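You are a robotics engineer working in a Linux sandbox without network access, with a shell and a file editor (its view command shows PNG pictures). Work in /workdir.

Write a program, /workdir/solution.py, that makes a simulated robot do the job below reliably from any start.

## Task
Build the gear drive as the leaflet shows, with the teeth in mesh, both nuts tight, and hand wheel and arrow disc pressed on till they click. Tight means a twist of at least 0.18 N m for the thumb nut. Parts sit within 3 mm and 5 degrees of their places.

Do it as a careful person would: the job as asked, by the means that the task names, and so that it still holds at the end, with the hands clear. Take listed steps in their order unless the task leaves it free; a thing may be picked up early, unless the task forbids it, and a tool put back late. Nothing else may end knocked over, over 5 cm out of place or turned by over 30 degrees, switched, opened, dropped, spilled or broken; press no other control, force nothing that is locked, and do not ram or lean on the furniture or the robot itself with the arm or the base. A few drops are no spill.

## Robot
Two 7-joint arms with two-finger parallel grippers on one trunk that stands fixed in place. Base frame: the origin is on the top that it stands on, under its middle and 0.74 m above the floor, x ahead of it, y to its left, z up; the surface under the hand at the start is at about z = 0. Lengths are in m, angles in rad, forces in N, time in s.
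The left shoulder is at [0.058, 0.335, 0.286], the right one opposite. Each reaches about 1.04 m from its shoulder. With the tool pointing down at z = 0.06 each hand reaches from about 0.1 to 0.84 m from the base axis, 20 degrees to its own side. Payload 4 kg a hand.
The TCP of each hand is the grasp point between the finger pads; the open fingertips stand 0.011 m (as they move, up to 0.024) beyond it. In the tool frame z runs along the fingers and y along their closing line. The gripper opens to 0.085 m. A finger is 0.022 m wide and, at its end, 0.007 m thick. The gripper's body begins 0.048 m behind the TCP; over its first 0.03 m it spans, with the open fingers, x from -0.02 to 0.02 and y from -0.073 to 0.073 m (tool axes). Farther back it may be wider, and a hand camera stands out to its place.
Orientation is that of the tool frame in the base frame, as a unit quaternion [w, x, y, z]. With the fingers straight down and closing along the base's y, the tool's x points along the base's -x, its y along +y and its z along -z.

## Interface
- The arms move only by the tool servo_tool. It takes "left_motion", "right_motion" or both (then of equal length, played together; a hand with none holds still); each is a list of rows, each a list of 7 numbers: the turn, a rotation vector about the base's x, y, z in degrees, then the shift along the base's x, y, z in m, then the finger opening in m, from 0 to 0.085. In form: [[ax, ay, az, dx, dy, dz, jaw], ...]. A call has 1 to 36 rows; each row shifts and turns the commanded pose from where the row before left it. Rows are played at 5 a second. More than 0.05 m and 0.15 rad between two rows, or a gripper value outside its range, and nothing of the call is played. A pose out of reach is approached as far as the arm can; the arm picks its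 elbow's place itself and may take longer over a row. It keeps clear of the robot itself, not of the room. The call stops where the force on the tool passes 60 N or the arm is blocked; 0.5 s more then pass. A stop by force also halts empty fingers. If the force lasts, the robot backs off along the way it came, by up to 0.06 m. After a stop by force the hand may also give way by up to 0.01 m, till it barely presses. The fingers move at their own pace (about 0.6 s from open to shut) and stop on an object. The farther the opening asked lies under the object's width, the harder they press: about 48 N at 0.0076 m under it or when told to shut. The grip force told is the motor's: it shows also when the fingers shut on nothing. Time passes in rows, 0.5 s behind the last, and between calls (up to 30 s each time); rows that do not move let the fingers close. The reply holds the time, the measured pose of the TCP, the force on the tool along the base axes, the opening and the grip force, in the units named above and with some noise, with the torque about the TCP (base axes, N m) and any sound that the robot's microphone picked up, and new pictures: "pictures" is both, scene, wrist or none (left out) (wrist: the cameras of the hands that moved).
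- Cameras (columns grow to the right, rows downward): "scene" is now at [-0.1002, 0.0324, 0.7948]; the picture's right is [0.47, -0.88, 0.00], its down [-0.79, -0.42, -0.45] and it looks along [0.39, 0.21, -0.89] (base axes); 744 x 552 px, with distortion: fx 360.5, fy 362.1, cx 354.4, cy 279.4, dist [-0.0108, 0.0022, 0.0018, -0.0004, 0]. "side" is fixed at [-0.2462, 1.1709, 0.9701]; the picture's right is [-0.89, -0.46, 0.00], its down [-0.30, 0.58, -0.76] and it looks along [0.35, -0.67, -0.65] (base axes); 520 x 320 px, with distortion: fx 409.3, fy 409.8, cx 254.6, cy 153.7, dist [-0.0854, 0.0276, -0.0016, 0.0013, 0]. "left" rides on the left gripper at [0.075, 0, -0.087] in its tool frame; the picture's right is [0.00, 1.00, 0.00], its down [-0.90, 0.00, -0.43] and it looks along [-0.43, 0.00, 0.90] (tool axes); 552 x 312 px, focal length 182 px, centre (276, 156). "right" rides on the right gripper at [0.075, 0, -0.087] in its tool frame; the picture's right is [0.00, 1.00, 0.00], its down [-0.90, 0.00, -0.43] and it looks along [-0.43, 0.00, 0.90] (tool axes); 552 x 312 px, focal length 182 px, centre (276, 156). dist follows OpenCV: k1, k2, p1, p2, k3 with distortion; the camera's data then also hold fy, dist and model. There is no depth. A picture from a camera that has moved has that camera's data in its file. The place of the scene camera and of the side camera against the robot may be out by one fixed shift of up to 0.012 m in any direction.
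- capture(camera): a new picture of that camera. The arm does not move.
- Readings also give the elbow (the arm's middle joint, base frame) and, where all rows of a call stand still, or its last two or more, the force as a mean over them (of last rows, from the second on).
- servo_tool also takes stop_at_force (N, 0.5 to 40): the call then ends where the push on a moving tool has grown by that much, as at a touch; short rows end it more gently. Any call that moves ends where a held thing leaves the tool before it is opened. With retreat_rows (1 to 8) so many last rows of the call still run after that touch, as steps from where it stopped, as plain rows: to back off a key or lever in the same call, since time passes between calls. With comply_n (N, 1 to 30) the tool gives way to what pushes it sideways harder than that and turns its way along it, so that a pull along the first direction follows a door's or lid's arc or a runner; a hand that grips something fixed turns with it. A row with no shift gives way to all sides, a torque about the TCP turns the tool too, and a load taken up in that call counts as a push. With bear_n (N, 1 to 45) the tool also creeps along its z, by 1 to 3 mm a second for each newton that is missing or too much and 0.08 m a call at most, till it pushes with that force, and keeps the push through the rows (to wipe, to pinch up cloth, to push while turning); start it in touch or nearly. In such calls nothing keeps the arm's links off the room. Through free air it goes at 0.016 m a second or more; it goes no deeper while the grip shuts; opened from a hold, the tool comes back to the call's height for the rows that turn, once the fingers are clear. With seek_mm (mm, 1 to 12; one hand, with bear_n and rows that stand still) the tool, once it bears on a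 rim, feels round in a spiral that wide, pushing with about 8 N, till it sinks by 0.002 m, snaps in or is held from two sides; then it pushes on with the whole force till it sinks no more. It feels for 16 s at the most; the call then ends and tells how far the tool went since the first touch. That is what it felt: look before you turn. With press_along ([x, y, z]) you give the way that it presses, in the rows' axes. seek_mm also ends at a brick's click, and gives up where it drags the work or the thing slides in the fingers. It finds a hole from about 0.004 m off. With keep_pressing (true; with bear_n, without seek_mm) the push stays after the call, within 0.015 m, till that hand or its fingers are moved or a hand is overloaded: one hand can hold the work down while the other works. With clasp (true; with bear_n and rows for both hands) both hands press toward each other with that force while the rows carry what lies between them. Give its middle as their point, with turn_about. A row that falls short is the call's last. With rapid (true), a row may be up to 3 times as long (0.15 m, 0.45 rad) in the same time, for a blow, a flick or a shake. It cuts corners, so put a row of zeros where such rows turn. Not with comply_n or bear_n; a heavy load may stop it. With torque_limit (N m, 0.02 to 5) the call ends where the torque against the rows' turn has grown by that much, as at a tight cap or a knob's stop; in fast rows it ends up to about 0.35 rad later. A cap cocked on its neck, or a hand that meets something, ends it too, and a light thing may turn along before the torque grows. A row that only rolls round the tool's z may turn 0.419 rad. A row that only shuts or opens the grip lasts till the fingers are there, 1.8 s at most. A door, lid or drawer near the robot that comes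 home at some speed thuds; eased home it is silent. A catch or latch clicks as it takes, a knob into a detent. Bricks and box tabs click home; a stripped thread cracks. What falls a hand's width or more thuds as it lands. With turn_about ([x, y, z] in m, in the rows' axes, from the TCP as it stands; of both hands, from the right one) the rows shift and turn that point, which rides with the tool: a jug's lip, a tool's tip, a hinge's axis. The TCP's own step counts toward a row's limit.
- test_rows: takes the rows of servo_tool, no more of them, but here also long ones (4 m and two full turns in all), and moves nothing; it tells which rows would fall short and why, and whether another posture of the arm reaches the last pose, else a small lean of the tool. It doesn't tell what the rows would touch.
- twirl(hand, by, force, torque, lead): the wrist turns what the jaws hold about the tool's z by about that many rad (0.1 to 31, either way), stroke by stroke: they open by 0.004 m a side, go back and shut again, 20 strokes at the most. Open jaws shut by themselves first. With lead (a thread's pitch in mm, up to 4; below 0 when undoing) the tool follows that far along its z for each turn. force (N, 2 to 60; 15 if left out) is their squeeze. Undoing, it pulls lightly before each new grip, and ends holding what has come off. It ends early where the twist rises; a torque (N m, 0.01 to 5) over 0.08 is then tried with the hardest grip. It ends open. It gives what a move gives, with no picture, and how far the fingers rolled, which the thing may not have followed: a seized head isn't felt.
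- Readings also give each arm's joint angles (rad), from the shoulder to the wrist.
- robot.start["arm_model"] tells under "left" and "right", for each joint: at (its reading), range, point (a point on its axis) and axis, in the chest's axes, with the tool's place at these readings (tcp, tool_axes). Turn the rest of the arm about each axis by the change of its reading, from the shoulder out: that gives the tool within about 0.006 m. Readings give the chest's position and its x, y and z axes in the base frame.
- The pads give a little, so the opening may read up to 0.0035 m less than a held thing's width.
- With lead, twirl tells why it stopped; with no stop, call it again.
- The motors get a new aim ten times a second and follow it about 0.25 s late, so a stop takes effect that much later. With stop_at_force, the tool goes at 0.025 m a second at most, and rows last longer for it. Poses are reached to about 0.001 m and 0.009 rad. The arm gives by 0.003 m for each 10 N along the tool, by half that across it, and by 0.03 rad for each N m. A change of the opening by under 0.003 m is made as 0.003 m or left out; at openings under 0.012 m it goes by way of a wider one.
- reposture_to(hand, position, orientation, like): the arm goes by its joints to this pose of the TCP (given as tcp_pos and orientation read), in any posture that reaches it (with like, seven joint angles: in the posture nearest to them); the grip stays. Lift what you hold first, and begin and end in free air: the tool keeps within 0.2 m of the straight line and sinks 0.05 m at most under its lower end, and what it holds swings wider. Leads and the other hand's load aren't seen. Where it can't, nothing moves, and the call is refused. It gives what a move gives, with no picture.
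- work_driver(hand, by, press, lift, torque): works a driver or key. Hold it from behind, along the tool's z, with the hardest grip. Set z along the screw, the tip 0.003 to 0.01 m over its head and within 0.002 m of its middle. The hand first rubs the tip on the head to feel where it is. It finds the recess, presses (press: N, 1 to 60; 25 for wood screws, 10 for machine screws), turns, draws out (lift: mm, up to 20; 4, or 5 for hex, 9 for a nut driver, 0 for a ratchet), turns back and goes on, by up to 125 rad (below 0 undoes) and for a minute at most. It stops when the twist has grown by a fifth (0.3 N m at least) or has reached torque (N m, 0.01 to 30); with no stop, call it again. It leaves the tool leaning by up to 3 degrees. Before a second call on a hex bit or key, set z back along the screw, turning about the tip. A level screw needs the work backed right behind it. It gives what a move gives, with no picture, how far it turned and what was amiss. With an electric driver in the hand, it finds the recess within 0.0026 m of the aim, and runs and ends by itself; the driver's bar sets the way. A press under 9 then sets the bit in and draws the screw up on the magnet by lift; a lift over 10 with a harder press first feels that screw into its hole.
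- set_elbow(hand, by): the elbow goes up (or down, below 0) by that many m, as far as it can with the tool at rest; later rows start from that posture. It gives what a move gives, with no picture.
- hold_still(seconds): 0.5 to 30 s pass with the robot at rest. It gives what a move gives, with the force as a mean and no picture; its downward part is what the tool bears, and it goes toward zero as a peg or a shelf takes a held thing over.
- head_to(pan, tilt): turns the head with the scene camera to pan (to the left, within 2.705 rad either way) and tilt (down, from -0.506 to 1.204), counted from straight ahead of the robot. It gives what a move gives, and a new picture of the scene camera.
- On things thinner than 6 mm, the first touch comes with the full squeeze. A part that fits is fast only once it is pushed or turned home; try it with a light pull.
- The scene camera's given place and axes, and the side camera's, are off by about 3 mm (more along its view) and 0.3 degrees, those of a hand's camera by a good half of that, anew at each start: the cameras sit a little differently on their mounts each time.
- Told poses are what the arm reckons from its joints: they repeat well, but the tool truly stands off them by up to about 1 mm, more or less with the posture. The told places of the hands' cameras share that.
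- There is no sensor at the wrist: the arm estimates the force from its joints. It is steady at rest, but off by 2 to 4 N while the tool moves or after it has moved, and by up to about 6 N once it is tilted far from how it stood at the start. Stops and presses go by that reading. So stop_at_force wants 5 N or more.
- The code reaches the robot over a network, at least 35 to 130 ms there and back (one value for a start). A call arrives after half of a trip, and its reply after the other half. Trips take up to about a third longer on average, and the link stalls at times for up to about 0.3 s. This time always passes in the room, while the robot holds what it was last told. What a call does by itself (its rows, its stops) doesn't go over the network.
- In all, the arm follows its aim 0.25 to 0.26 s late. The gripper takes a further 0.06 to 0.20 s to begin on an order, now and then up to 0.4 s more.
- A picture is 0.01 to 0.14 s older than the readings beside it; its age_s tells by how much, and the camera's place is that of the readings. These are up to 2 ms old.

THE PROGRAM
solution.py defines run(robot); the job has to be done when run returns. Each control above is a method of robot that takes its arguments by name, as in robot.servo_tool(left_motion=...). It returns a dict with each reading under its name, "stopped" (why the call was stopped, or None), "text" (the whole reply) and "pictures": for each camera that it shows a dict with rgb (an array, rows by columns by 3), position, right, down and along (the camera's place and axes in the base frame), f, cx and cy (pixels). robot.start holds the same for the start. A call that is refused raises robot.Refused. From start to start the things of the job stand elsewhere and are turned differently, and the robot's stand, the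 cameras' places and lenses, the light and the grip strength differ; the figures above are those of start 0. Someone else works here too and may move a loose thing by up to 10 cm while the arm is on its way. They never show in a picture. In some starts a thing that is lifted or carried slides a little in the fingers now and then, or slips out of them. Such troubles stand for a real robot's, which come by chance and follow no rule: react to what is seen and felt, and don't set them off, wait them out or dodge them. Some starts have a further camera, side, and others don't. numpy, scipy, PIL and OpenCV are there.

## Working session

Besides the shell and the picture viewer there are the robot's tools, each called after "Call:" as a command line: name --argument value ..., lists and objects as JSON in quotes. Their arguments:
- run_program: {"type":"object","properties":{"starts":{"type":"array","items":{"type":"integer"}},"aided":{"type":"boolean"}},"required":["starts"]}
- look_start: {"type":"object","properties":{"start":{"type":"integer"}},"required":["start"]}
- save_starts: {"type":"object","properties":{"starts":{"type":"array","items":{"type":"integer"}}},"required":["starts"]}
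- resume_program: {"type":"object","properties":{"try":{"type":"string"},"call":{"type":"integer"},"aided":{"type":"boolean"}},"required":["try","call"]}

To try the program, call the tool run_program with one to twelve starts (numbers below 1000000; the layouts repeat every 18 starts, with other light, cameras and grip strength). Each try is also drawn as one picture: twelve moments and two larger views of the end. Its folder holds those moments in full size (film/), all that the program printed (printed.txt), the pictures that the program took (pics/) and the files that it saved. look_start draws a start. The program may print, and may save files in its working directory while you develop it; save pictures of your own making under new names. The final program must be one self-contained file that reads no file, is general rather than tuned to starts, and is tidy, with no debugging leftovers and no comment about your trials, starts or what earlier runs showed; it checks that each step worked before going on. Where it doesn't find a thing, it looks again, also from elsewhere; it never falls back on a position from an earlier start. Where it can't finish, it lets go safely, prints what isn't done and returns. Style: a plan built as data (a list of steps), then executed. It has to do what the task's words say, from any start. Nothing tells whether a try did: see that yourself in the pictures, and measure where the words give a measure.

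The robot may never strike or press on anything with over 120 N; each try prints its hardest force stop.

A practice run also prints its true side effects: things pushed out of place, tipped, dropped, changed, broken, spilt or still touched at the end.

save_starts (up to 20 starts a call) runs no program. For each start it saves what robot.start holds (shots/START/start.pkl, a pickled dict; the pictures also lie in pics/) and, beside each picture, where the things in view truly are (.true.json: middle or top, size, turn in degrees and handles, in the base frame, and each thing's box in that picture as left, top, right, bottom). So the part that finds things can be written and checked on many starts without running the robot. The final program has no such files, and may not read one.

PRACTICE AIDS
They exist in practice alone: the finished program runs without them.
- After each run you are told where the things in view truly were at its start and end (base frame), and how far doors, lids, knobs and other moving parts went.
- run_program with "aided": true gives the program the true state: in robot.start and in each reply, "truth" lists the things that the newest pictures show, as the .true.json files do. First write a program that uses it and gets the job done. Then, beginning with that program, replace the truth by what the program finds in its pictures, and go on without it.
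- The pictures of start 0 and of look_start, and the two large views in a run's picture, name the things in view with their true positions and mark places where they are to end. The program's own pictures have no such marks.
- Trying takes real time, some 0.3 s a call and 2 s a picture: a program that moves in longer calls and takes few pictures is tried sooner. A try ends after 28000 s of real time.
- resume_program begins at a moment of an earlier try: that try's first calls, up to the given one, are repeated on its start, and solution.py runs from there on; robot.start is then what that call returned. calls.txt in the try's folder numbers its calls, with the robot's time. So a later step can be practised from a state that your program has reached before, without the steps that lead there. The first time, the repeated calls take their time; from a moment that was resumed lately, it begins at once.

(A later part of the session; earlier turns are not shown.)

Call:
run_program --starts '[361,363,364,366,368,370,373,375]' --aided true

```text
start 361: the program ran to its end; ended at 1182 s after 607 calls; force stops 0; side effects: none; picture: runs/046_start361/film.png
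truly, at the start (base frame, m): gear drive bed middle [0.253, -0.028, 0.031], turned -91.0 degrees; red pinion middle [0.415, 0.28, 0.03], turned -90.0 degrees; yellow double gear middle [0.33, 0.2, 0.015], turned -90.0 degrees; green double gear middle [0.325, 0.282, 0.015], turned -90.0 degrees; blue gear middle [0.415, 0.202, 0.02], turned -90.0 degrees; short spacer middle [0.141, 0.163, 0.005], turned -114.0 degrees; short spacer middle [0.052, 0.199, 0.005], turned -53.0 degrees; tall spacer middle [0.159, 0.215, 0.01], turned 15.0 degrees; bridge bar middle [0.345, -0.346, 0.016], turned 0.0 degrees; thumb nut middle [0.136, -0.23, 0.008], turned 148.0 degrees; thumb nut middle [0.152, -0.319, 0.008], turned -85.0 degrees; orange hand wheel middle [0.449, -0.227, 0.02], turned -51.0 degrees; black arrow disc middle [0.345, -0.252, 0.011], turned 29.0 degrees; fittings tray middle [0.345, -0.29, 0.007], turned -90.0 degrees; gear drive leaflet middle [0.6, -0.028, 0.133], turned -91.0 degrees; gear tray middle [0.33, 0.24, 0.006], turned -90.0 degrees
truly, at the end (base frame, m): gear drive bed middle [0.252, -0.028, 0.031], turned -91.0 degrees; red pinion middle [0.252, 0.032, 0.037], turned -126.0 degrees; yellow double gear middle [0.252, -0.008, 0.022], turned -87.0 degrees; green double gear middle [0.251, -0.048, 0.032], turned -111.0 degrees; blue gear middle [0.251, -0.088, 0.047], turned -151.0 degrees; short spacer middle [0.252, -0.008, 0.036], turned 174.0 degrees; short spacer middle [0.251, -0.048, 0.017], turned -125.0 degrees; tall spacer middle [0.251, -0.088, 0.022], turned 15.0 degrees; bridge bar middle [0.251, -0.029, 0.046], turned 89.0 degrees; thumb nut middle [0.253, 0.082, 0.056], turned 110.0 degrees; thumb nut middle [0.25, -0.138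, 0.056], turned -50.0 degrees; orange hand wheel middle [0.252, 0.032, 0.067], turned -91.0 degrees; black arrow disc middle [0.251, -0.088, 0.058], turned -91.0 degrees; teal t-shirt middle [0.292, 0.538, 0.044], its own corners (two of the hem, then the upper outer ends) [[0.198, 0.53, 0.003], [0.302, 0.556, 0.002], [0.211, 0.409, 0.012], [0.223, 0.597, 0.001]], the middle of its top edge [0.402, 0.506, 0.005], 12% lying open
mount the red pinion at -60 mm: practice drop
mount the blue gear at +60 mm: practice drop
mount the thumb nut at -110 mm: practice drop
mount the hand wheel at -60 mm: the fingers did not close on the hand wheel
The gear drive is built.

start 363: the program ran to its end; ended at 1136 s after 597 calls; force stops 0; side effects: none; picture: runs/046_start363/film.png
truly, at the start (base frame, m): gear drive bed middle [0.247, 0.044, 0.031], turned -171.0 degrees; red pinion middle [0.415, 0.28, 0.03], turned -90.0 degrees; yellow double gear middle [0.33, 0.2, 0.015], turned -90.0 degrees; green double gear middle [0.325, 0.282, 0.015], turned -90.0 degrees; blue gear middle [0.415, 0.202, 0.02], turned -90.0 degrees; short spacer middle [0.158, 0.168, 0.005], turned 147.0 degrees; short spacer middle [0.235, 0.211, 0.01], turned 39.0 degrees; tall spacer middle [0.127, 0.238, 0.01], turned -151.0 degrees; bridge bar middle [0.345, -0.346, 0.016], turned 0.0 degrees; thumb nut middle [0.09, -0.208, 0.008], turned 119.0 degrees; thumb nut middle [0.194, -0.204, 0.01], turned 78.0 degrees; orange hand wheel middle [0.417, -0.275, 0.02], turned 69.0 degrees; black arrow disc middle [0.32, -0.221, 0.011], turned -113.0 degrees; gear tray middle [0.33, 0.24, 0.006], turned -90.0 degrees; gear drive leaflet middle [0.59, 0.046, 0.133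], turned -91.0 degrees; fittings tray middle [0.345, -0.29, 0.007], turned -90.0 degrees
truly, at the end (base frame, m): gear drive bed middle [0.247, 0.043, 0.031], turned -171.0 degrees; red pinion middle [0.307, 0.053, 0.037], turned -74.0 degrees; yellow double gear middle [0.267, 0.046, 0.022], turned -138.0 degrees; green double gear middle [0.227, 0.04, 0.032], turned -154.0 degrees; blue gear middle [0.188, 0.034, 0.047], turned -54.0 degrees; short spacer middle [0.267, 0.046, 0.036], turned 156.0 degrees; short spacer middle [0.228, 0.04, 0.017], turned -73.0 degrees; tall spacer middle [0.188, 0.033, 0.022], turned -22.0 degrees; bridge bar middle [0.247, 0.043, 0.046], turned 9.0 degrees; thumb nut middle [0.356, 0.061, 0.056], turned 165.0 degrees; thumb nut middle [0.139, 0.026, 0.056], turned 141.0 degrees; orange hand wheel middle [0.307, 0.053, 0.067], turned -171.0 degrees; black arrow disc middle [0.188, 0.034, 0.058], turned -170.0 degrees; teal t-shirt middle [0.292, 0.538, 0.044], its own corners (two of the hem, then the upper outer ends) [[0.198, 0.53, 0.003], [0.302, 0.556, 0.002], [0.211, 0.409, 0.012], [0.223, 0.597, 0.001]], the middle of its top edge [0.402, 0.506, 0.005], 12% lying open
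mount the short spacer at +20 mm: practice drop
mount the blue gear at +60 mm: practice drop
mount the arrow disc at +60 mm: practice drop
The gear drive is built.

start 364: the program ran to its end; ended at 1105 s after 602 calls; force stops 0; side effects: none; picture: runs/046_start364/film.png
truly, at the start (base frame, m): gear drive bed middle [0.284, 0.111, 0.031], turned -38.0 degrees; red pinion middle [0.415, 0.38, 0.03], turned -90.0 degrees; yellow double gear middle [0.33, 0.3, 0.015], turned -90.0 degrees; green double gear middle [0.325, 0.382, 0.015], turned -90.0 degrees; blue gear middle [0.415, 0.302, 0.02], turned -90.0 degrees; short spacer middle [0.195, 0.354, 0.005], turned 65.0 degrees; short spacer middle [0.245, 0.34, 0.01], turned -90.0 degrees; tall spacer middle [0.175, 0.271, 0.01], turned 36.0 degrees; bridge bar middle [0.345, -0.246, 0.016], turned 0.0 degrees; thumb nut middle [0.163, -0.119, 0.008], turned -116.0 degrees; thumb nut middle [0.223, -0.179, 0.013], turned 31.0 degrees; orange hand wheel middle [0.385, -0.156, 0.02], turned -46.0 degrees; black arrow disc middle [0.304, -0.189, 0.011], turned -169.0 degrees; gear tray middle [0.33, 0.34, 0.006], turned -90.0 degrees; gear drive leaflet middle [0.598, 0.075, 0.133], turned -90.0 degrees; teal t-shirt middle [0.292, 0.638, 0.044], its own corners (two of the hem, then the upper outer ends) [[0.198, 0.63, 0.003], [0.302, 0.656, 0.002], [0.211, 0.509, 0.012], [0.223, 0.697, 0.001]], the middle of its top edge [0.402, 0.606, 0.005], 12% lying open
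truly, at the end (base frame, m): gear drive bed middle [0.284, 0.111, 0.031], turned -38.0 degrees; red pinion middle [0.236, 0.148, 0.037], turned -7.0 degrees; yellow double gear middle [0.268, 0.123, 0.022], turned -56.0 degrees; green double gear middle [0.3, 0.098, 0.032], turned 153.0 degrees; blue gear middle [0.331, 0.074, 0.047], turned -98.0 degrees; short spacer middle [0.268, 0.123, 0.036], turned 170.0 degrees; short spacer middle [0.299, 0.098, 0.017], turned -118.0 degrees; tall spacer middle [0.331, 0.074, 0.022], turned -37.0 degrees; bridge bar middle [0.284, 0.11, 0.046], turned -38.0 degrees; thumb nut middle [0.371, 0.043, 0.056], turned 118.0 degrees; thumb nut middle [0.197, 0.178, 0.056], turned -32.0 degrees; orange hand wheel middle [0.236, 0.148, 0.067], turned -38.0 degrees; black arrow disc middle [0.331, 0.074, 0.058], turned -38.0 degrees; teal t-shirt middle [0.292, 0.638, 0.044], its own corners (two of the hem, then the upper outer ends) [[0.198, 0.63, 0.003], [0.302, 0.656, 0.002], [0.211, 0.509, 0.012], [0.223, 0.697, 0.001]], the middle of its top edge [0.402, 0.606, 0.005], 12% lying open
mount the short spacer at +20 mm: practice drop
mount the yellow double gear at -20 mm: practice drop
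mount the short spacer at -20 mm: practice drop
The gear drive is built.

start 366: the program ran to its end; ended at 1250 s after 624 calls; force stops 0; side effects: none; picture: runs/046_start366/film.png
truly, at the start (base frame, m): gear drive bed middle [0.365, 0.247, 0.031], turned 18.0 degrees; red pinion middle [0.633, 0.4, 0.03], turned -135.0 degrees; yellow double gear middle [0.516, 0.403, 0.015], turned -135.0 degrees; green double gear middle [0.571, 0.465, 0.015], turned -135.0 degrees; blue gear middle [0.578, 0.344, 0.02], turned -135.0 degrees; short spacer middle [0.425, 0.552, 0.005], turned -176.0 degrees; short spacer middle [0.368, 0.53, 0.005], turned 176.0 degrees; tall spacer middle [0.46, 0.501, 0.015], turned -163.0 degrees; bridge bar middle [0.138, 0.007, 0.016], turned -45.0 degrees; thumb nut middle [0.092, 0.256, 0.008], turned -35.0 degrees; thumb nut middle [0.14, 0.179, 0.013], turned 23.0 degrees; orange hand wheel middle [0.263, -0.007, 0.02], turned 50.0 degrees; black arrow disc middle [0.203, 0.051, 0.011], turned 9.0 degrees; gear drive leaflet middle [0.548, 0.047, 0.133], turned -136.0 degrees; gear tray middle [0.544, 0.431, 0.006], turned -135.0 degrees; teal t-shirt middle [0.728, 0.669, 0.044], its own corners (two of the hem, then the upper outer ends) [[0.656, 0.729, 0.003], [0.748, 0.674, 0.002], [0.58, 0.635, 0.012], [0.721, 0.759, 0.001]], the middle of its top edge [0.783, 0.568, 0.005], 12% lying open
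truly, at the end (base frame, m): gear drive bed middle [0.364, 0.247, 0.031], turned 19.0 degrees; red pinion middle [0.308, 0.228, 0.037], turned -131.0 degrees; yellow double gear middle [0.346, 0.24, 0.022], turned -144.0 degrees; green double gear middle [0.383, 0.254, 0.032], turned -132.0 degrees; blue gear middle [0.421, 0.266, 0.047], turned -90.0 degrees; short spacer middle [0.346, 0.241, 0.036], turned -176.0 degrees; short spacer middle [0.383, 0.253, 0.017], turned -139.0 degrees; tall spacer middle [0.421, 0.266, 0.022], turned -162.0 degrees; bridge bar middle [0.364, 0.246, 0.046], turned 19.0 degrees; thumb nut middle [0.26, 0.212, 0.056], turned -140.0 degrees; thumb nut middle [0.468, 0.282, 0.056], turned 98.0 degrees; orange hand wheel middle [0.308, 0.228, 0.067], turned 18.0 degrees; black arrow disc middle [0.421, 0.266, 0.058], turned 19.0 degrees
mount the short spacer at +20 mm: practice drop
mount the blue gear at +60 mm: practice drop
mount the hand wheel at -60 mm: practice drop
The gear drive is built.

start 368: the program ran to its end; ended at 1066 s after 607 calls; force stops 0; side effects: none; picture: runs/046_start368/film.png
truly, at the start (base frame, m): gear drive bed middle [0.385, 0.304, 0.031], turned -32.0 degrees; red pinion middle [0.633, 0.4, 0.03], turned -135.0 degrees; yellow double gear middle [0.516, 0.403, 0.015], turned -135.0 degrees; green double gear middle [0.571, 0.465, 0.015], turned -135.0 degrees; blue gear middle [0.578, 0.344, 0.02], turned -135.0 degrees; short spacer middle [0.433, 0.456, 0.01], turned 178.0 degrees; short spacer middle [0.416, 0.624, 0.005], turned -91.0 degrees; tall spacer middle [0.384, 0.498, 0.01], turned -146.0 degrees; bridge bar middle [0.134, 0.021, 0.016], turned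 -44.0 degrees; thumb nut middle [0.12, 0.108, 0.013], turned 31.0 degrees; thumb nut middle [0.09, 0.149, 0.013], turned 127.0 degrees; orange hand wheel middle [0.223, 0.018, 0.02], turned -148.0 degrees; black arrow disc middle [0.202, 0.112, 0.011], turned 92.0 degrees; gear drive leaflet middle [0.498, 0.002, 0.133], turned -136.0 degrees; fittings tray middle [0.173, 0.061, 0.007], turned -134.0 degrees; gear tray middle [0.544, 0.431, 0.006], turned -135.0 degrees
truly, at the end (base frame, m): gear drive bed middle [0.384, 0.304, 0.031], turned -32.0 degrees; red pinion middle [0.333, 0.336, 0.037], turned -129.0 degrees; yellow double gear middle [0.367, 0.314, 0.022], turned -172.0 degrees; green double gear middle [0.401, 0.293, 0.032], turned 160.0 degrees; blue gear middle [0.435, 0.272, 0.047], turned -94.0 degrees; short spacer middle [0.367, 0.315, 0.036], turned 128.0 degrees; short spacer middle [0.401, 0.293, 0.017], turned -17.0 degrees; tall spacer middle [0.436, 0.272, 0.022], turned -84.0 degrees; bridge bar middle [0.384, 0.303, 0.046], turned 148.0 degrees; thumb nut middle [0.478, 0.246, 0.056], turned -49.0 degrees; thumb nut middle [0.291, 0.362, 0.056], turned -59.0 degrees; orange hand wheel middle [0.333, 0.336, 0.067], turned -31.0 degrees; black arrow disc middle [0.435, 0.272, 0.058], turned -33.0 degrees
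mount the tall spacer at +60 mm: practice drop
mount the thumb nut at -110 mm: practice drop
mount the arrow disc at +60 mm: practice drop
mount the arrow disc at +60 mm: the arrow disc did not sit right and was put on again
The gear drive is built.

start 370: the program ran to its end; ended at 3291 s after 1172 calls; force stops 0; side effects: gd short0 on the floor; picture: runs/046_start370/film.png
truly, at the start (base frame, m): gear drive bed middle [0.283, 0.049, 0.031], turned 159.0 degrees; red pinion middle [0.415, 0.28, 0.03], turned -90.0 degrees; yellow double gear middle [0.33, 0.2, 0.015], turned -90.0 degrees; green double gear middle [0.325, 0.282, 0.015], turned -90.0 degrees; blue gear middle [0.415, 0.202, 0.02], turned -90.0 degrees; short spacer middle [0.154, 0.296, 0.005], turned 41.0 degrees; short spacer middle [0.195, 0.318, 0.005], turned 48.0 degrees; tall spacer middle [0.106, 0.234, 0.01], turned 170.0 degrees; bridge bar middle [0.345, -0.346, 0.016], turned 0.0 degrees; thumb nut middle [0.162, -0.277, 0.008], turned -1.0 degrees; thumb nut middle [0.22, -0.276, 0.013], turned -84.0 degrees; orange hand wheel middle [0.444, -0.288, 0.02], turned 18.0 degrees; black arrow disc middle [0.35, -0.277, 0.011], turned 14.0 degrees; gear drive leaflet middle [0.595, -0.02, 0.133], turned -90.0 degrees; fittings tray middle [0.345, -0.29, 0.007], turned -90.0 degrees; gear tray middle [0.33, 0.24, 0.006], turned -90.0 degrees
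truly, at the end (base frame, m): gear drive bed middle [0.283, 0.049, 0.031], turned 159.0 degrees; red pinion middle [0.339, 0.028, 0.037], turned -56.0 degrees; yellow double gear middle [0.302, 0.042, 0.022], turned -53.0 degrees; green double gear middle [0.325, 0.282, 0.015], turned -90.0 degrees; blue gear middle [0.415, 0.202, 0.02], turned -90.0 degrees; short spacer middle [1.357, 2.168, -0.731], turned -127.0 degrees; short spacer middle [0.264, 0.056, 0.017], turned 45.0 degrees; tall spacer middle [0.227, 0.07, 0.022], turned -99.0 degrees; bridge bar middle [0.345, -0.346, 0.016], turned 0.0 degrees; thumb nut middle [0.162, -0.277, 0.008], turned -1.0 degrees; thumb nut middle [0.22, -0.276, 0.013], turned -84.0 degrees; orange hand wheel middle [0.444, -0.288, 0.02], turned 18.0 degrees; black arrow disc middle [0.35, -0.277, 0.011], turned 14.0 degrees; teal t-shirt middle [0.287, 0.546, 0.038], its own corners (two of the hem, then the upper outer ends) [[0.198, 0.53, 0.002], [0.303, 0.557, 0.002], [0.213, 0.407, 0.012], [0.223, 0.597, 0.001]], the middle of its top edge [0.402, 0.506, 0.004], 12% lying open
mount the short spacer at +20 mm: practice drop
mount the red pinion at -60 mm: practice drop
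mount the short spacer at -20 mm: the short spacer is not where it was
mount the short spacer at -20 mm: the short spacer is nowhere to be seen
mount the short spacer at -20 mm: no arm can bring the short spacer to its place
mount the short spacer at -20 mm: no arm can bring the short spacer to its place
mount the short spacer at -20 mm: no arm can bring the short spacer to its place
mount the short spacer at -20 mm: no arm can bring the short spacer to its place
mount the short spacer at -20 mm: no arm can bring the short spacer to its place
mount the short spacer at -20 mm: no arm can bring the short spacer to its place
mount the short spacer at -20 mm: no arm can bring the short spacer to its place
mount the short spacer at -20 mm: no arm can bring the short spacer to its place
mount the short spacer at -20 mm: no arm can bring the short spacer to its place
mount the short spacer at -20 mm: no arm can bring the short spacer to its place
Not done: mount the short spacer at -20 mm; mount the green double gear at +20 mm; mount the blue gear at +60 mm; mount the bridge bar at +0 mm; mount the thumb nut at -110 mm; tighten the thumb nut at -110 mm; mount the thumb nut at +110 mm; tighten the thumb nut at +110 mm; mount the hand wheel at -60 mm; press the hand wheel at -60 mm; mount the arrow disc at +60 mm; press the arrow disc at +60 mm

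start 373: the program ran to its end; ended at 1153 s after 588 calls; force stops 0; side effects: none; picture: runs/046_start373/film.png
truly, at the start (base frame, m): gear drive bed middle [0.303, -0.161, 0.031], turned -13.0 degrees; red pinion middle [0.415, 0.18, 0.03], turned -90.0 degrees; yellow double gear middle [0.33, 0.1, 0.015], turned -90.0 degrees; green double gear middle [0.325, 0.182, 0.015], turned -90.0 degrees; blue gear middle [0.415, 0.102, 0.02], turned -90.0 degrees; short spacer middle [0.173, 0.177, 0.005], turned -66.0 degrees; short spacer middle [0.235, 0.235, 0.005], turned -11.0 degrees; tall spacer middle [0.111, 0.19, 0.01], turned -175.0 degrees; bridge bar middle [0.332, -0.431, 0.016], turned 1.0 degrees; thumb nut middle [0.21, -0.334, 0.013], turned -159.0 degrees; thumb nut middle [0.148, -0.392, 0.008], turned 68.0 degrees; orange hand wheel middle [0.407, -0.369, 0.02], turned -137.0 degrees; black arrow disc middle [0.329, -0.36, 0.011], turned -147.0 degrees; gear drive leaflet middle [0.588, -0.124, 0.133], turned -89.0 degrees; fittings tray middle [0.331, -0.375, 0.007], turned -89.0 degrees; gear tray middle [0.33, 0.14, 0.006], turned -90.0 degrees
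truly, at the end (base frame, m): gear drive bed middle [0.304, -0.159, 0.031], turned -13.0 degrees; red pinion middle [0.246, -0.146, 0.037], turned -85.0 degrees; yellow double gear middle [0.285, -0.155, 0.022], turned -24.0 degrees; green double gear middle [0.324, -0.164, 0.032], turned -24.0 degrees; blue gear middle [0.363, -0.173, 0.047], turned -61.0 degrees; short spacer middle [0.323, -0.164, 0.017], turned -74.0 degrees; short spacer middle [0.285, -0.155, 0.036], turned 66.0 degrees; tall spacer middle [0.363, -0.173, 0.022], turned 136.0 degrees; bridge bar middle [0.305, -0.159, 0.046], turned -13.0 degrees; thumb nut middle [0.197, -0.134, 0.056], turned 173.0 degrees; thumb nut middle [0.411, -0.184, 0.056], turned -48.0 degrees; orange hand wheel middle [0.246, -0.146, 0.067], turned -13.0 degrees; black arrow disc middle [0.363, -0.173, 0.058], turned -12.0 degrees; teal t-shirt middle [0.292, 0.438, 0.044], its own corners (two of the hem, then the upper outer ends) [[0.198, 0.43, 0.003], [0.302, 0.456, 0.002], [0.211, 0.309, 0.012], [0.223, 0.497, 0.001]], the middle of its top edge [0.402, 0.406, 0.005], 12% lying open
mount the short spacer at +20 mm: practice drop
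mount the yellow double gear at -20 mm: practice drop
mount the blue gear at +60 mm: practice drop
The gear drive is built.

start 375: the program ran to its end; ended at 1083 s after 561 calls; force stops 0; side effects: none; picture: runs/046_start375/film.png
truly, at the start (base frame, m): gear drive bed middle [0.338, -0.145, 0.031], turned -13.0 degrees; red pinion middle [0.415, 0.18, 0.03], turned -90.0 degrees; yellow double gear middle [0.33, 0.1, 0.015], turned -90.0 degrees; green double gear middle [0.325, 0.182, 0.015], turned -90.0 degrees; blue gear middle [0.415, 0.102, 0.02], turned -90.0 degrees; short spacer middle [0.221, 0.235, 0.005], turned -83.0 degrees; short spacer middle [0.141, 0.085, 0.005], turned -31.0 degrees; tall spacer middle [0.077, 0.125, 0.01], turned -26.0 degrees; bridge bar middle [0.345, -0.446, 0.016], turned 0.0 degrees; thumb nut middle [0.176, -0.347, 0.008], turned -75.0 degrees; thumb nut middle [0.25, -0.388, 0.013], turned -90.0 degrees; orange hand wheel middle [0.425, -0.355, 0.02], turned -90.0 degrees; black arrow disc middle [0.309, -0.385, 0.011], turned -65.0 degrees; gear drive leaflet middle [0.602, -0.108, 0.133], turned -90.0 degrees; fittings tray middle [0.345, -0.39, 0.007], turned -90.0 degrees; gear tray middle [0.33, 0.14, 0.006], turned -90.0 degrees
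truly, at the end (base frame, m): gear drive bed middle [0.338, -0.145, 0.031], turned -14.0 degrees; red pinion middle [0.28, -0.131, 0.037], turned -77.0 degrees; yellow double gear middle [0.318, -0.14, 0.022], turned -10.0 degrees; green double gear middle [0.358, -0.15, 0.032], turned -34.0 degrees; blue gear middle [0.396, -0.159, 0.047], turned -72.0 degrees; short spacer middle [0.318, -0.14, 0.036], turned -6.0 degrees; short spacer middle [0.358, -0.15, 0.017], turned -63.0 degrees; tall spacer middle [0.396, -0.159, 0.022], turned -122.0 degrees; bridge bar middle [0.337, -0.144, 0.046], turned -13.0 degrees; thumb nut middle [0.231, -0.119, 0.056], turned -125.0 degrees; thumb nut middle [0.445, -0.171, 0.056], turned 146.0 degrees; orange hand wheel middle [0.28, -0.131, 0.067], turned -14.0 degrees; black arrow disc middle [0.396, -0.159, 0.058], turned -13.0 degrees; teal t-shirt middle [0.292, 0.438, 0.044], its own corners (two of the hem, then the upper outer ends) [[0.198, 0.43, 0.003], [0.302, 0.456, 0.002], [0.211, 0.309, 0.012], [0.223, 0.497, 0.001]], the middle of its top edge [0.402, 0.406, 0.005], 12% lying open; fittings tray middle [0.345, -0.39, 0.007], turned -90.0 degrees
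mount the tall spacer at +60 mm: practice drop
mount the yellow double gear at -20 mm: practice drop
mount the thumb nut at +110 mm: practice drop
The gear drive is built.
```

```bash
cd /workdir && ls runs | tail -12 && ls runs/046_start370 | head -30 && cat dev/sm.sh && bash dev/sm.sh 046_start370 200 | head -80
```

```text
045_start353
045_start354
045_start356
045_start358
046_start361
046_start363
046_start364
046_start366
046_start368
046_start370
046_start373
046_start375
calls.txt
film
film.png
log.txt
pics
printed.txt
solution.py
trace.pkl
v001.pkl
v002.pkl
v003.pkl
v004.pkl
v005.pkl
v006.pkl
v007.pkl
v008.pkl
v009.pkl
v010.pkl
v011.pkl
v012.pkl
v013.pkl
v014.pkl
v015.pkl
v016.pkl
v017.pkl
v018.pkl
v019.pkl
v020.pkl
v021.pkl
v022.pkl
#!/bin/bash
# brief log
grep -v -E "vs truth|resting|again|bed check|grip |test_rows|hits" runs/$1/${LOG:-log.txt} | cut -c1-${2:-150} | awk '{k=$0; sub(/^\[[^]]*\] */,"",k); split(k,a," "); key=a[1] a[2]; if(a[1]=="stroke") key="stroke"; if(key==last && (a[1]=="no"||a[1]=="stroke")) {n++} else {if(n) print "      ... x" n; n=0; print}; last=key}'
[    0 c0 p0]    leaflet [508.5 -21. ] 0.0
[    0 c0 p0] == mount the short spacer at +20 mm
[   16 c7 p3]    leaflet [508.5 -23. ] 0.0
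[   35 c9 p3]    at right [276.1  17.9 133.3] [250.   0.] cost 0.37 room 0.035
[   35 c10 p4]    bed [283.3  48.3  -2.5] 159.33898241918303 0.6140355520274992 [np.float32(1.3645579), np.float32(-0.008758046)]
[   38 c12 p4]    at right [338.6  27.4 120. ] [-110.    0.] cost 0.00 room 0.035
[   41 c15 p5]    at right [226.3  69.7 120. ] [-110.    0.] cost 0.00 room 0.035
[   47 c18 p6]    at right [228.   69.5 120. ] [88.  0.] cost 1.05 room 0.035
[   49 c21 p7]    at right [340.3  27.1 120. ] [88.  0.] cost 0.63 room 0.035
[   49 c22 p8]    calibrated right [-0.5  0.7 -2.2] [ 0. -0. -0.] share 0.60
[   61 c25 p8]    at right [207.3 299.  120. ] [  0. -25.] cost 1.56 room 0.035
[   61 c26 p9]    near [(0.87, 154, 295, 2), (0.86, 153, 295, 2)]
[   73 c29 p9]    at right [160.3 285.9  61.5] [126.  15.] cost 0.83 room 0.035
[   77 c32 p10]    closed 17.9
[   81 c36 p11]    at right [187.5 135.9 135. ] [126.2  15. ] cost 0.00 room 0.035
[   81 c36 p11] #### DROP short spacer [122.4 -49.1 107.9]
[   82 c37 p11]    heard thud
[   83 c39 p12] #### lies [ 529.5 -519.1  -65. ] tilt 97 [-0.078, -0.052]
[   83 c39 p12] #### lies [ 177.  -221.1    5. ] tilt 0 [0.0, 0.01]
mount the short spacer at +20 mm: practice drop
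[   83 c39 p12] == mount the short spacer at +20 mm
[   90 c41 p12]    heard thud, thud
[   95 c43 p12]    at left [271.   18.3 133.2] [249.4   0. ] cost 0.00 room 0.035
[   95 c44 p13]    bed [283.2  49.4   3.8] 159.58120646965426 0.4361357753809495 [np.float32(1.3576689), np.float32(-0.0066952333)]
[   98 c46 p13]    at left [339.   28.2 120. ] [-110.6    0. ] cost 0.00 room 0.035
[  101 c49 p14]    at left [226.5  70.1 120. ] [-110.6    0. ] cost 0.00 room 0.035
[  107 c52 p15]    at left [227.3  70.6 120. ] [69.4  0. ] cost 0.47 room 0.035
[  110 c55 p16]    at left [339.8  28.7 120. ] [69.4  0. ] cost 0.00 room 0.035
[  110 c56 p17]    calibrated left [-0.7 -1.4  3.9] [0.  0.  0.1] share 0.43
[  114 c58 p17]    at left [304.  113.1 137.2] [72.  0.] cost 0.14 room 0.035
[  114 c59 p18]    near []
[  120 c61 p18]    at left [188.4 134.9 123.7] [137.5   0. ] cost 1.51 room 0.035
[  120 c62 p19]    near []
[  164 c67 p19]    at right [200.9 247.3 148.7] [275.   0.] cost 0.57 room 0.035
[  164 c68 p20]    near [(0.85, 199, 314, 11), (0.85, 194, 317, 2), (0.82, 194, 316, 2)]
[  169 c70 p20]    at right [203.1 325.  120. ] [252.   0.] cost 0.93 room 0.035
[  169 c71 p21]    attitude 0 likeness 0.88 share 0.73 low -0.7
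[  169 c71 p21]    attitude 90 likeness 0.79 share 0.45 low -3.5
[  177 c74 p21]    at right [203.5 314.7  61.4] [342. -15.] cost 1.02 room 0.035
[  181 c77 p22]    closed 17.9
[  188 c82 p23]    at right [264.5  55.6  89.8] [339.2 -15.3] cost 0.01 room 0.035
[  194 c85 p24]    lowered gap -0.3 [ 0.2 -0.2]
[  196 c88 p25]    inspect [ 0.1  0.1 -0. ] 0.0 share 0.60 0.61
[  196 c88 p25] == mount the tall spacer at +60 mm
[  202 c90 p25]    at right [164.  194.4 139.8] [324.   0.] cost 0.17 room 0.035
[  202 c91 p26]    near [(0.8, 106, 234, 2), (0.76, 108, 235, 2)]
[  202 c91 p26]    no route right [ 0.2  0.2  0.1 -0.6  0. ] [ 0.1  0.2  0.1  6.  -0.3]
[  210 c94 p26]    at right [102.8 222.1  64.1] [72. 15.] cost 0.78 room 0.035
[  215 c97 p27]    closed 17.7
[  228 c103 p28]    at right [229.   68.8  85. ] [519.5  15.2] cost 0.23 room 0.035
[  233 c106 p29]    lowered gap -0.6 [ 0.4 -0.5]
[  236 c109 p30]    inspect [ 0.3 -0.1 -0.2] 0.0 share 0.64 0.95
[  236 c109 p30] == mount the red pinion at -60 mm
[  242 c111 p30]    at right [356.4 284.7 139.8] [180.   0.] cost 0.19 room 0.035
[  242 c112 p31]    near [(0.89, 414, 279, 2)]
[  247 c115 p31]    at right [415.1 279.9  81.5] [173.8   0. ] cost 0.02 room 0.035
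[  251 c118 p32]    closed 14.7
[  255 c122 p33]    at right [380.8 114.9 135. ] [179.7  -0.1] cost 0.02 room 0.035
[  255 c122 p33] #### DROP red pinion [-69.  -96.4  92.7]
[  258 c125 p34] #### lies [-73.4 -93.1  25. ] tilt 0 [0.0, 0.049]
mount the red pinion at -60 mm: practice drop
[  258 c125 p34] == mount the red pinion at -60 mm
[  271 c129 p34]    at left [261.4 -15.7 137.2] [252.   0.] cost 0.14 room 0.035
[  271 c130 p35]    near []
[  281 c132 p35]    at left [330.7 160.9 137.2] [137.5   0. ] cost 0.43 room 0.035
[  281 c133 p36]    near [(0.85, 382, 112, 2), (0.61, 376, 104, 21), (0.6, 392, 112, 21)]
[  290 c135 p36]    at left [400.7  98.4 120. ] [144.  20.] cost 0.82 room 0.035
[  290 c136 p37]    attitude 1 likeness 0.86 share 0.45 low -1.2
[  290 c136 p37]    attitude 107 likeness 0.59 share 0.17 low 6.1
[  295 c139 p37]    at left [383.4 110.5  75.7] [140.4   0. ] cost 0.01 room 0.035
[  300 c142 p38]    closed 14.7
[  306 c147 p39]    at left [338.8  28.4  86.9] [519.8   0.3] cost 0.05 room 0.035
[  310 c150 p40]    lowered gap -1.2 [ 0.4 -0.1]
[  313 c153 p41]    inspect [ 0.1 -0.  -0.8] 0.6 share 0.43 0.99
[  313 c153 p41] == mount the yellow double gear at -20 mm
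[  318 c155 p41]    at left [273.6 222.  139.7] [162.   0.] cost 0.14 room 0.035
[  318 c156 p42]    near [(0.98, 329, 200, 2)]
[  325 c159 p42]    at left [330.1 200.3  62.1] [125.9   0. ] cost 0.11 room 0.035
[  329 c162 p43]    closed 53.6
[  336 c167 p44]    at left [301.2  42.3  82.9] [522.7   0. ] cost 0.15 room 0.035
```

```bash
cd /workdir && bash dev/sm.sh 046_start370 200 | sed -n 80,170p; cat dev/drop.py
```

```text
[  336 c167 p44]    at left [301.2  42.3  82.9] [522.7   0. ] cost 0.15 room 0.035
[  341 c170 p45]    lowered gap 0.1 [-0.5  0.2]
[  344 c173 p46]    inspect [-0.1 -0.2  1.2] 0.1 share 0.60 0.92
[  344 c173 p46] == mount the short spacer at -20 mm
[  350 c175 p46]    at left [318.8 598.2 139.7] [162.   0.] cost 0.14 room 0.035
[  350 c176 p47]    near [(0.75, 333, 629, 2)]
[  352 c178 p47]    at left [268.  648.8 139.7] [162.   0.] cost 0.13 room 0.035
[  352 c179 p48]    near [(0.47, 345, 614, 2)]
[  352 c179 p48]    another way
[  353 c181 p48]    at left [279.6 635.6 139.7] [162.   0.] cost 0.13 room 0.035
[  353 c182 p49]    near [(0.59, 343, 617, 2), (0.56, 344, 616, 2), (0.56, 344, 616, 2)]
[  359 c185 p49]    at left [345.4 618.4  66.7] [198.   0.] cost 13.31 room 0.035
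mount the short spacer at -20 mm: the short spacer is not where it was
[  359 c186 p50] == mount the short spacer at -20 mm
[  362 c189 p50]    at left [278.1 596.7 139.7] [198.   0.] cost 0.13 room 0.035
[  362 c190 p51]    near []
[  369 c195 p54]    leaflet [508.5 -21. ] -0.28647889756541184
[  374 c197 p54]    at left [130.2 490.1 272.1] [252.   0.] cost 0.14 room 0.035
[  377 c200 p55]    at left [380.2 440.1 272.1] [252.   0.] cost 0.13 room 0.035
[  381 c203 p56]    at left [360.2  90.1 272.1] [252.   0.] cost 0.13 room 0.035
[  384 c206 p57]    at left [130.2  90.1 272.1] [252.   0.] cost 0.13 room 0.035
[  393 c211 p58]    at right [ 131.5 -490.1  272.2] [108.   0.] cost 0.14 room 0.035
[  396 c214 p59]    at right [ 381.5 -440.1  272.2] [108.   0.] cost 0.13 room 0.035
[  400 c217 p60]    at right [361.5 -90.1 272.2] [108.   0.] cost 0.13 room 0.035
[  403 c220 p61]    at right [131.5 -90.1 272.2] [108.   0.] cost 0.13 room 0.035
[  414 c225 p62]    at left [680.8 438.9 139.7] [137.5   0. ] cost 0.43 room 0.035
[  414 c226 p63]    near []
[  430 c231 p63]    at right [-164.4 -300.9  139.8] [599.   0.] cost 1.73 room 0.035
[  430 c232 p64]    near [(0.54, -89, -358, 2)]
[  430 c232 p64]    elbow right [2.091, 0.237, -1.056, 2.391, 0.342, 0.661, -2.381]
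[  444 c236 p64]    at right [ -86.1 -409.3  120. ] [275. -25.] cost 1.43 room 0.035
[  444 c237 p65]    near []
[  444 c237 p65]    elbow right [-1.223, 0.539, 1.267, 2.459, -0.202, 0.761, -1.955]
[  450 c240 p65]    at right [ 248.2 -421.2  139.8] [736.5   0. ] cost 1.66 room 0.035
[  450 c241 p66]    near []
[  456 c243 p66]    at right [ 68.6  77.7 120. ] [568.  20.] cost 5.00 room 0.035
[  456 c244 p67]    near []
mount the short spacer at -20 mm: the short spacer is nowhere to be seen
[  456 c244 p67] == mount the short spacer at -20 mm
[  459 c245 p67]    elbow right [0.768, 0.841, -1.005, 1.682, 0.405, 1.126, -1.353]
[  466 c248 p67]    at right [339.4  12.1 137.3] [687.5   0. ] cost 0.45 room 0.035
[  466 c249 p68]    near []
[  503 c254 p71]    leaflet [508.5 -23. ] 0.0
[  536 c257 p71]    at right [ 47.1  80.8 124.3] [1131.1  -25. ] cost 3.37 room 0.035
[  536 c258 p72]    near [(0.57, 5, 34, 11), (0.51, 0, 40, 2), (0.49, -6, 36, 11), (0.47, 18, 32, 11)]
[  544 c260 p72]    at right [  4.1  74.8 120. ] [270.  20.] cost 1.64 room 0.035
[  544 c261 p73]    attitude 0 likeness 0.52 share 0.18 low -5.8
[  544 c261 p73]    attitude 89 likeness 0.53 share 0.25 low -3.0
[  544 c261 p73]    another way
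[  553 c264 p73]    unwinding right [-0.464, 0.295, 1.004, 1.676, -0.257, 1.314, 0.295]
[  564 c267 p73]    at left [-52.6  97.7 120. ] [861.1 -25. ] cost 3.48 room 0.035
[  564 c268 p74]    near [(0.68, -39, 6, 11), (0.52, -44, 8, 2), (0.44, -21, 32, 11)]
[  564 c268 p74]    elbow left [0.188, -0.569, -1.944, 2.374, -0.176, 0.518, -1.374]
[  577 c272 p74]    unwinding left [-2.091, 0.562, -1.391, 1.621, 0.557, 1.44, -0.572]
[  588 c275 p74]    at left [ 97.6  54.4 120. ] [ 18. -25.] cost 4.92 room 0.035
[  588 c276 p75]    attitude 0 likeness 0.46 share 0.20 low -5.1
[  588 c276 p75]    attitude 89 likeness 0.53 share 0.32 low 1.4
[  588 c276 p75]    another way
[  607 c282 p75]    at right [ 58.3  80.1 123.2] [1131.1  -25. ] cost 3.37 room 0.035
[  607 c283 p76]    near [(0.55, -3, 40, 2), (0.52, -3, 39, 2), (0.47, -16, 37, 11), (0.43, -31, 34, 11), (0.41, -36, 32, 11)]
[  607 c283 p76]    elbow right [0.838, 1.061, -1.178, 1.52, 0.592, 1.41, 1.967]
[  618 c286 p76]    at right [ -4.2  76.2 120. ] [270.  20.] cost 1.64 room 0.035
[  618 c287 p77]    attitude 0 likeness 0.52 share 0.13 low -3.8
[  618 c287 p77]    attitude 90 likeness 0.50 share 0.13 low -0.7
[  618 c287 p77]    another way
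[  627 c290 p77]    unwinding right [-0.3, 0.407, 1.326, 1.679, -0.407, 1.377, 0.469]
[  638 c293 p77]    at left [-74.8  91.5 120. ] [861.1 -25. ] cost 3.48 room 0.035
[  638 c294 p78]    near [(0.62, -38, 10, 11), (0.57, 26, 32, 11), (0.51, 25, 31, 11), (0.46, 11, 35, 11), (0.42, -18, 34, 11)]
[  638 c294 p78]    elbow left [0.269, -0.73, -1.794, 2.306, -0.459, 0.644, -1.107]
[  663 c301 p78]    at left [-85.8  81.8 120. ] [843.1 -25. ] cost 2.61 room 0.035
[  663 c302 p79]    near [(0.62, 21, 37, 11), (0.58, -39, 20, 2), (0.53, -38, 17, 11), (0.5, 8, 38, 11), (0.42, -17, 40, 2)]
[  663 c302 p79]    elbow left [0.312, -0.689, -1.754, 2.386, -0.616, 0.496, -0.66]
[  689 c309 p79]    at left [-83.6  80.4 120. ] [126. -25.] cost 4.61 room 0.035
[  689 c310 p80]    attitude 0 likeness 0.58 share 0.28 low 0.3
[  689 c310 p80]    attitude 88 likeness 0.56 share 0.57 low -3.6
[  689 c310 p80]    another way
[  712 c317 p80]    at right [  8.8  88.3 120. ] [1131.1  -25. ] cost 3.97 room 0.035
[  712 c318 p81]    near [(0.59, -40, 13, 11), (0.56, -22, 33, 11), (0.48, -84, -108, 11), (0.46, -10, 37, 11), (0.45, -86, -108, 2), (0.41, -46, 15, 2)]
[  712 c318 p81]    elbow right [0.93, 1.075, -1.183, 1.515, 0.588, 1.37, 1.887]
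[  717 c319 p81]    no route right [ 0.   0.1  0.1  0.9 -0.4] [-0.1  0.   0.1  2.8 -0.4]
      ... x5
[  732 c322 p81]    unwinding right [-0.291, 0.403, 1.323, 1.684, -0.398, 1.367, 0.454]
[  736 c323 p81]    no route right [ 0.2 -0.7  0.3  1.9  0. ] [-0.1  0.   0.1  2.8 -0.4]
      ... x1
[  749 c326 p81]    at right [-141.3  -18.6  120. ] [198. -25.] cost 5.58 room 0.035
[  749 c327 p82]    attitude 0 likeness 0.44 share 0.14 low 0.8
[  749 c327 p82]    attitude 90 likeness 0.63 share 0.22 low 0.6
[  749 c327 p82]    another way
mount the short spacer at -20 mm: no arm can bring the short spacer to its place
[  750 c328 p82] == mount the short spacer at -20 mm
[  761 c331 p82]    unwinding right [-0.328, 0.365, 1.241, 1.684, -0.354, 1.346, 0.401]

# ---- DEV: lets parts fall over the bed, for practice
_slide = Job.slide_on
_D = {}
def _drop(job, arm, step):
    rng = _D['rng']
    if step in _D['steps']:
        _D['steps'].remove(step)
        part = step.part
        if rng.random() < 0.08:
            stops = arm.poses_to_stand(carry(arm.bed, np.array([step.x, 0, step.entry + rng.uniform(10, 35)]) * MM), yaw_of(arm.bed) + job.spins(step))
        else:
            yaws = yaw_of(arm.bed) + rng.uniform(-0.5, 0.5) + np.array([0, np.pi]) if part is BAR else YAWS
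            stops = arm.poses_to_stand(carry(arm.bed, [step.x * MM * 0.8 + rng.uniform(-0.06, 0.06), rng.uniform(-0.05, 0.05), 0.1]), yaws)
            stops[:, 2] = TRAVEL
            if rng.random() < 0.75: stops[:, :2] += rng.random() * (arm.aim[:2, 3] - stops[:, :2])
        job.approach(arm, stops, 0 * stops[:, 0])
        log('#### DROP', part.name, within(arm.bed, arm.tool @ arm.grip)[:3, 3] / MM)
        arm.set_jaw(part.width + 6 * MM); arm.set_jaw(part.width - 10 * MM)
        arm.look()
        for t in _S['truth']:
            if part.name in t['name']: log('#### lies', carry(np.linalg.inv(arm.bed), t['centre']) / MM, 'tilt', t['tilt'], t['foot_top_z'])
        raise Setback('practice drop')
    return _slide(job, arm, step)
Job.slide_on = _drop
_run0 = _run
def _run(robot):
    _D['rng'] = rng = np.random.default_rng(int(abs(robot.start['pictures']['scene']['f']) * 1000))
    M = [s for s in PLAN if s.action == 'mount' and s.part is not BAR]
    _D['steps'] = [M[i] for i in rng.permutation(len(M))[:3]]
    _run0(robot)
```

```bash
cd /workdir && sed -n 30,50p runs/046_start370/calls.txt | cut -c1-250; cat dev/rv.py; cat tmp/v.py
```

```text
30 72.9 s capture
31 76.0 s servo_tool
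32 77.1 s servo_tool
33 77.2 s capture
34 79.0 s servo_tool
35 79.0 s test_rows
36 81.0 s servo_tool
37 82.0 s servo_tool
38 82.9 s servo_tool
39 82.9 s capture
40 83.1 s test_rows
41 89.8 s servo_tool
42 89.9 s test_rows
43 95.2 s servo_tool
44 95.3 s capture
45 96.9 s test_rows
46 98.4 s servo_tool
47 98.5 s capture
48 98.6 s test_rows
49 100.8 s servo_tool
50 100.8 s capture
import sys,glob,pickle
sys.path.insert(0,'/workdir/dev')
from u import tile
exec(''.join(open(f).read() for f in sorted(glob.glob('/workdir/dev/src/*.py'))))
np.set_printoptions(precision=2, suppress=True, linewidth=200)
VERB=False
def log(*a):
    if VERB: print(*a)
def compare(*a): pass
PARTS={s.name:s for s in (BED,SHORT,TALL,RED,YELLOW,GREEN,BLUE,BAR,NUT,WHEEL,DISC)}
def rundir(run): return f'/workdir/runs/{run}'
def rv(run,n):
    d=pickle.load(open(f'{rundir(run)}/v{n:03d}.pkl','rb'))
    v=View(d['pic'],d.get('corr',np.eye(4)),d.get('wood',(0.21,-0.28,0) if d['arm'] else (-1,1,0))); v.d=d; v.raw=d['pic']['rgb']
    if d['arm']:
        v.tool=d['tool']; m=np.zeros(v.hidden.shape,np.uint8)
        for b in gripper_blocks(d['width']): cv2.fillConvexPoly(m,cv2.convexHull(np.int32(v.project(carry(v.tool,b)).round())),1)
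        v.hidden=m>0
    return v
def truth(v,part): return [frame(*t['centre'][:2],t['foot_top_z'][0],t['yaw']*DEG) for t in v.d['truth'] if part.name in t['name']]
def overlay(v,shape,place,size=300,others=(),pad=10):
    P,W=shape.edges(carry(np.linalg.inv(place),v.eye),v.focal[0]); P=carry(place,P); q=v.project(P)
    ok=v.read(~v.covered(others),P[None])[0]>0.9
    qq=q[ok] if ok.sum()>3 else q
    c=(qq.min(0)+qq.max(0))/2; r=(qq.max(0)-qq.min(0)).max()/2+pad; s=size/2/r
    im=cv2.warpAffine(np.uint8(255*(v.raw[...,::-1]/255)**0.7),np.array([[s,0,size/2-s*c[0]],[0,s,size/2-s*c[1]]]),(size,size),flags=cv2.INTER_CUBIC)
    for a in q[ok]: cv2.circle(im,tuple(np.int32(((a-c)*s+size/2)*16)),14,(255,0,255),-1,cv2.LINE_AA,4)
    return im
import re
def step_parts(run):
    """picture number -> part of the current step"""
    out={}; cur=None
    for l in open(rundir(run)+'/log.txt'):
        m=re.match(r'\[ *\d+ c\d+ p(\d+)\] == \w+ the (.*) at',l)
        if m: out[int(m[1])+1]=PARTS[m[2]]
    res={}
    for n in range(1,len(glob.glob(rundir(run)+'/v*.pkl'))+1):
        cur=out.get(n,cur); res[n]=cur
    return res
def tagged(run,tag):
    return [int(re.match(r'\[ *\d+ c\d+ p(\d+)\]',l)[1]) for l in open(rundir(run)+'/log.txt') if re.match(r'\[[^]]*\] +'+tag,l)]
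def truth_t(v,part): 
    T=[t for t in v.d['truth'] if part.name in t['name']]
    return min(T,key=lambda t:length(t['centre'][:2]-carry(v.tool,[0,0,0.04])[:2])) if T else None
def tframe(t): return frame(*t['centre'][:2],t['foot_top_z'][0],t['yaw']*DEG)
exec(open('/workdir/dev/rv.py').read())
ims=[]
for a in sys.argv[1:]:
    run,n=a.split(':'); v=rv(run,int(n)); im=np.uint8(255*(v.raw[...,::-1]/255)**0.8).copy()
    cv2.putText(im,a,(5,15),0,0.5,(0,0,255),1); ims.append(im)
while len(ims)%2: ims.append(0*ims[0])
cv2.imwrite('/workdir/tmp/v.png',np.vstack([np.hstack(ims[i:i+2]) for i in range(0,len(ims),2)]))
```

```bash
cd /workdir && grep -n -E "closed|draw|heard|stop|^mount|not done|Not done" runs/046_start370/log.txt | cut -c1-170 | tail -40; tail -5 runs/046_start370/printed.txt | cut -c1-400; wc -l dev/src/*.py
```

```text
23:[   77 c32 p10]    closed 17.9
27:[   82 c37 p11]    heard thud
30:mount the short spacer at +20 mm: practice drop
32:[   90 c41 p12]    heard thud, thud
56:[  181 c77 p22]    closed 17.9
75:[  215 c97 p27]    closed 17.7
93:[  251 c118 p32]    closed 14.7
98:mount the red pinion at -60 mm: practice drop
112:[  300 c142 p38]    closed 14.7
130:[  329 c162 p43]    closed 53.6
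152:mount the short spacer at -20 mm: the short spacer is not where it was
190:mount the short spacer at -20 mm: the short spacer is nowhere to be seen
249:mount the short spacer at -20 mm: no arm can bring the short spacer to its place
298:mount the short spacer at -20 mm: no arm can bring the short spacer to its place
343:mount the short spacer at -20 mm: no arm can bring the short spacer to its place
394:mount the short spacer at -20 mm: no arm can bring the short spacer to its place
553:mount the short spacer at -20 mm: no arm can bring the short spacer to its place
624:mount the short spacer at -20 mm: no arm can bring the short spacer to its place
679:mount the short spacer at -20 mm: no arm can bring the short spacer to its place
726:mount the short spacer at -20 mm: no arm can bring the short spacer to its place
786:mount the short spacer at -20 mm: no arm can bring the short spacer to its place
857:mount the short spacer at -20 mm: no arm can bring the short spacer to its place
859:Not done: mount the short spacer at -20 mm; mount the green double gear at +20 mm; mount the blue gear at +60 mm; mount the bridge bar at +0 mm; mount the thumb nut a
mount the short spacer at -20 mm: no arm can bring the short spacer to its place
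mount the short spacer at -20 mm: no arm can bring the short spacer to its place
mount the short spacer at -20 mm: no arm can bring the short spacer to its place
mount the short spacer at -20 mm: no arm can bring the short spacer to its place
Not done: mount the short spacer at -20 mm; mount the green double gear at +20 mm; mount the blue gear at +60 mm; mount the bridge bar at +0 mm; mount the thumb nut at -110 mm; tighten the thumb nut at -110 mm; mount the thumb nut at +110 mm; tighten the thumb nut at +110 mm; mount the hand wheel at -60 mm; press the hand wheel at -60 mm; mount the arrow disc at +60 mm; press the arrow disc at +60
  252 dev/src/10_head.py
   49 dev/src/20_plan.py
  394 dev/src/30_vision.py
  356 dev/src/35_arm.py
  729 dev/src/40_job.py
 1780 total
```

```bash
cd /workdir && python tmp/v.py 046_start370:47 046_start370:48 046_start370:49 046_start370:50 && sed -n '/c182 p49/,/c190 p51/p' runs/046_start370/log.txt | cut -c1-200
```

```text
[  353 c182 p49]    near [(0.59, 343, 617, 2), (0.56, 344, 616, 2), (0.56, 344, 616, 2)]
[  353 c182 p49]    resting level 0.0 flat 0.34 free 0.37 lean 5.2 [-0.   0.5  0. ]
[  359 c185 p49]    at left [345.4 618.4  66.7] [198.   0.] cost 13.31 room 0.035
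[  359 c186 p50]    again [-1.7  1.4] share 0.13
mount the short spacer at -20 mm: the short spacer is not where it was
[  359 c186 p50] == mount the short spacer at -20 mm
[  362 c189 p50]    at left [278.1 596.7 139.7] [198.   0.] cost 0.13 room 0.035
[  362 c190 p51]    near []
```

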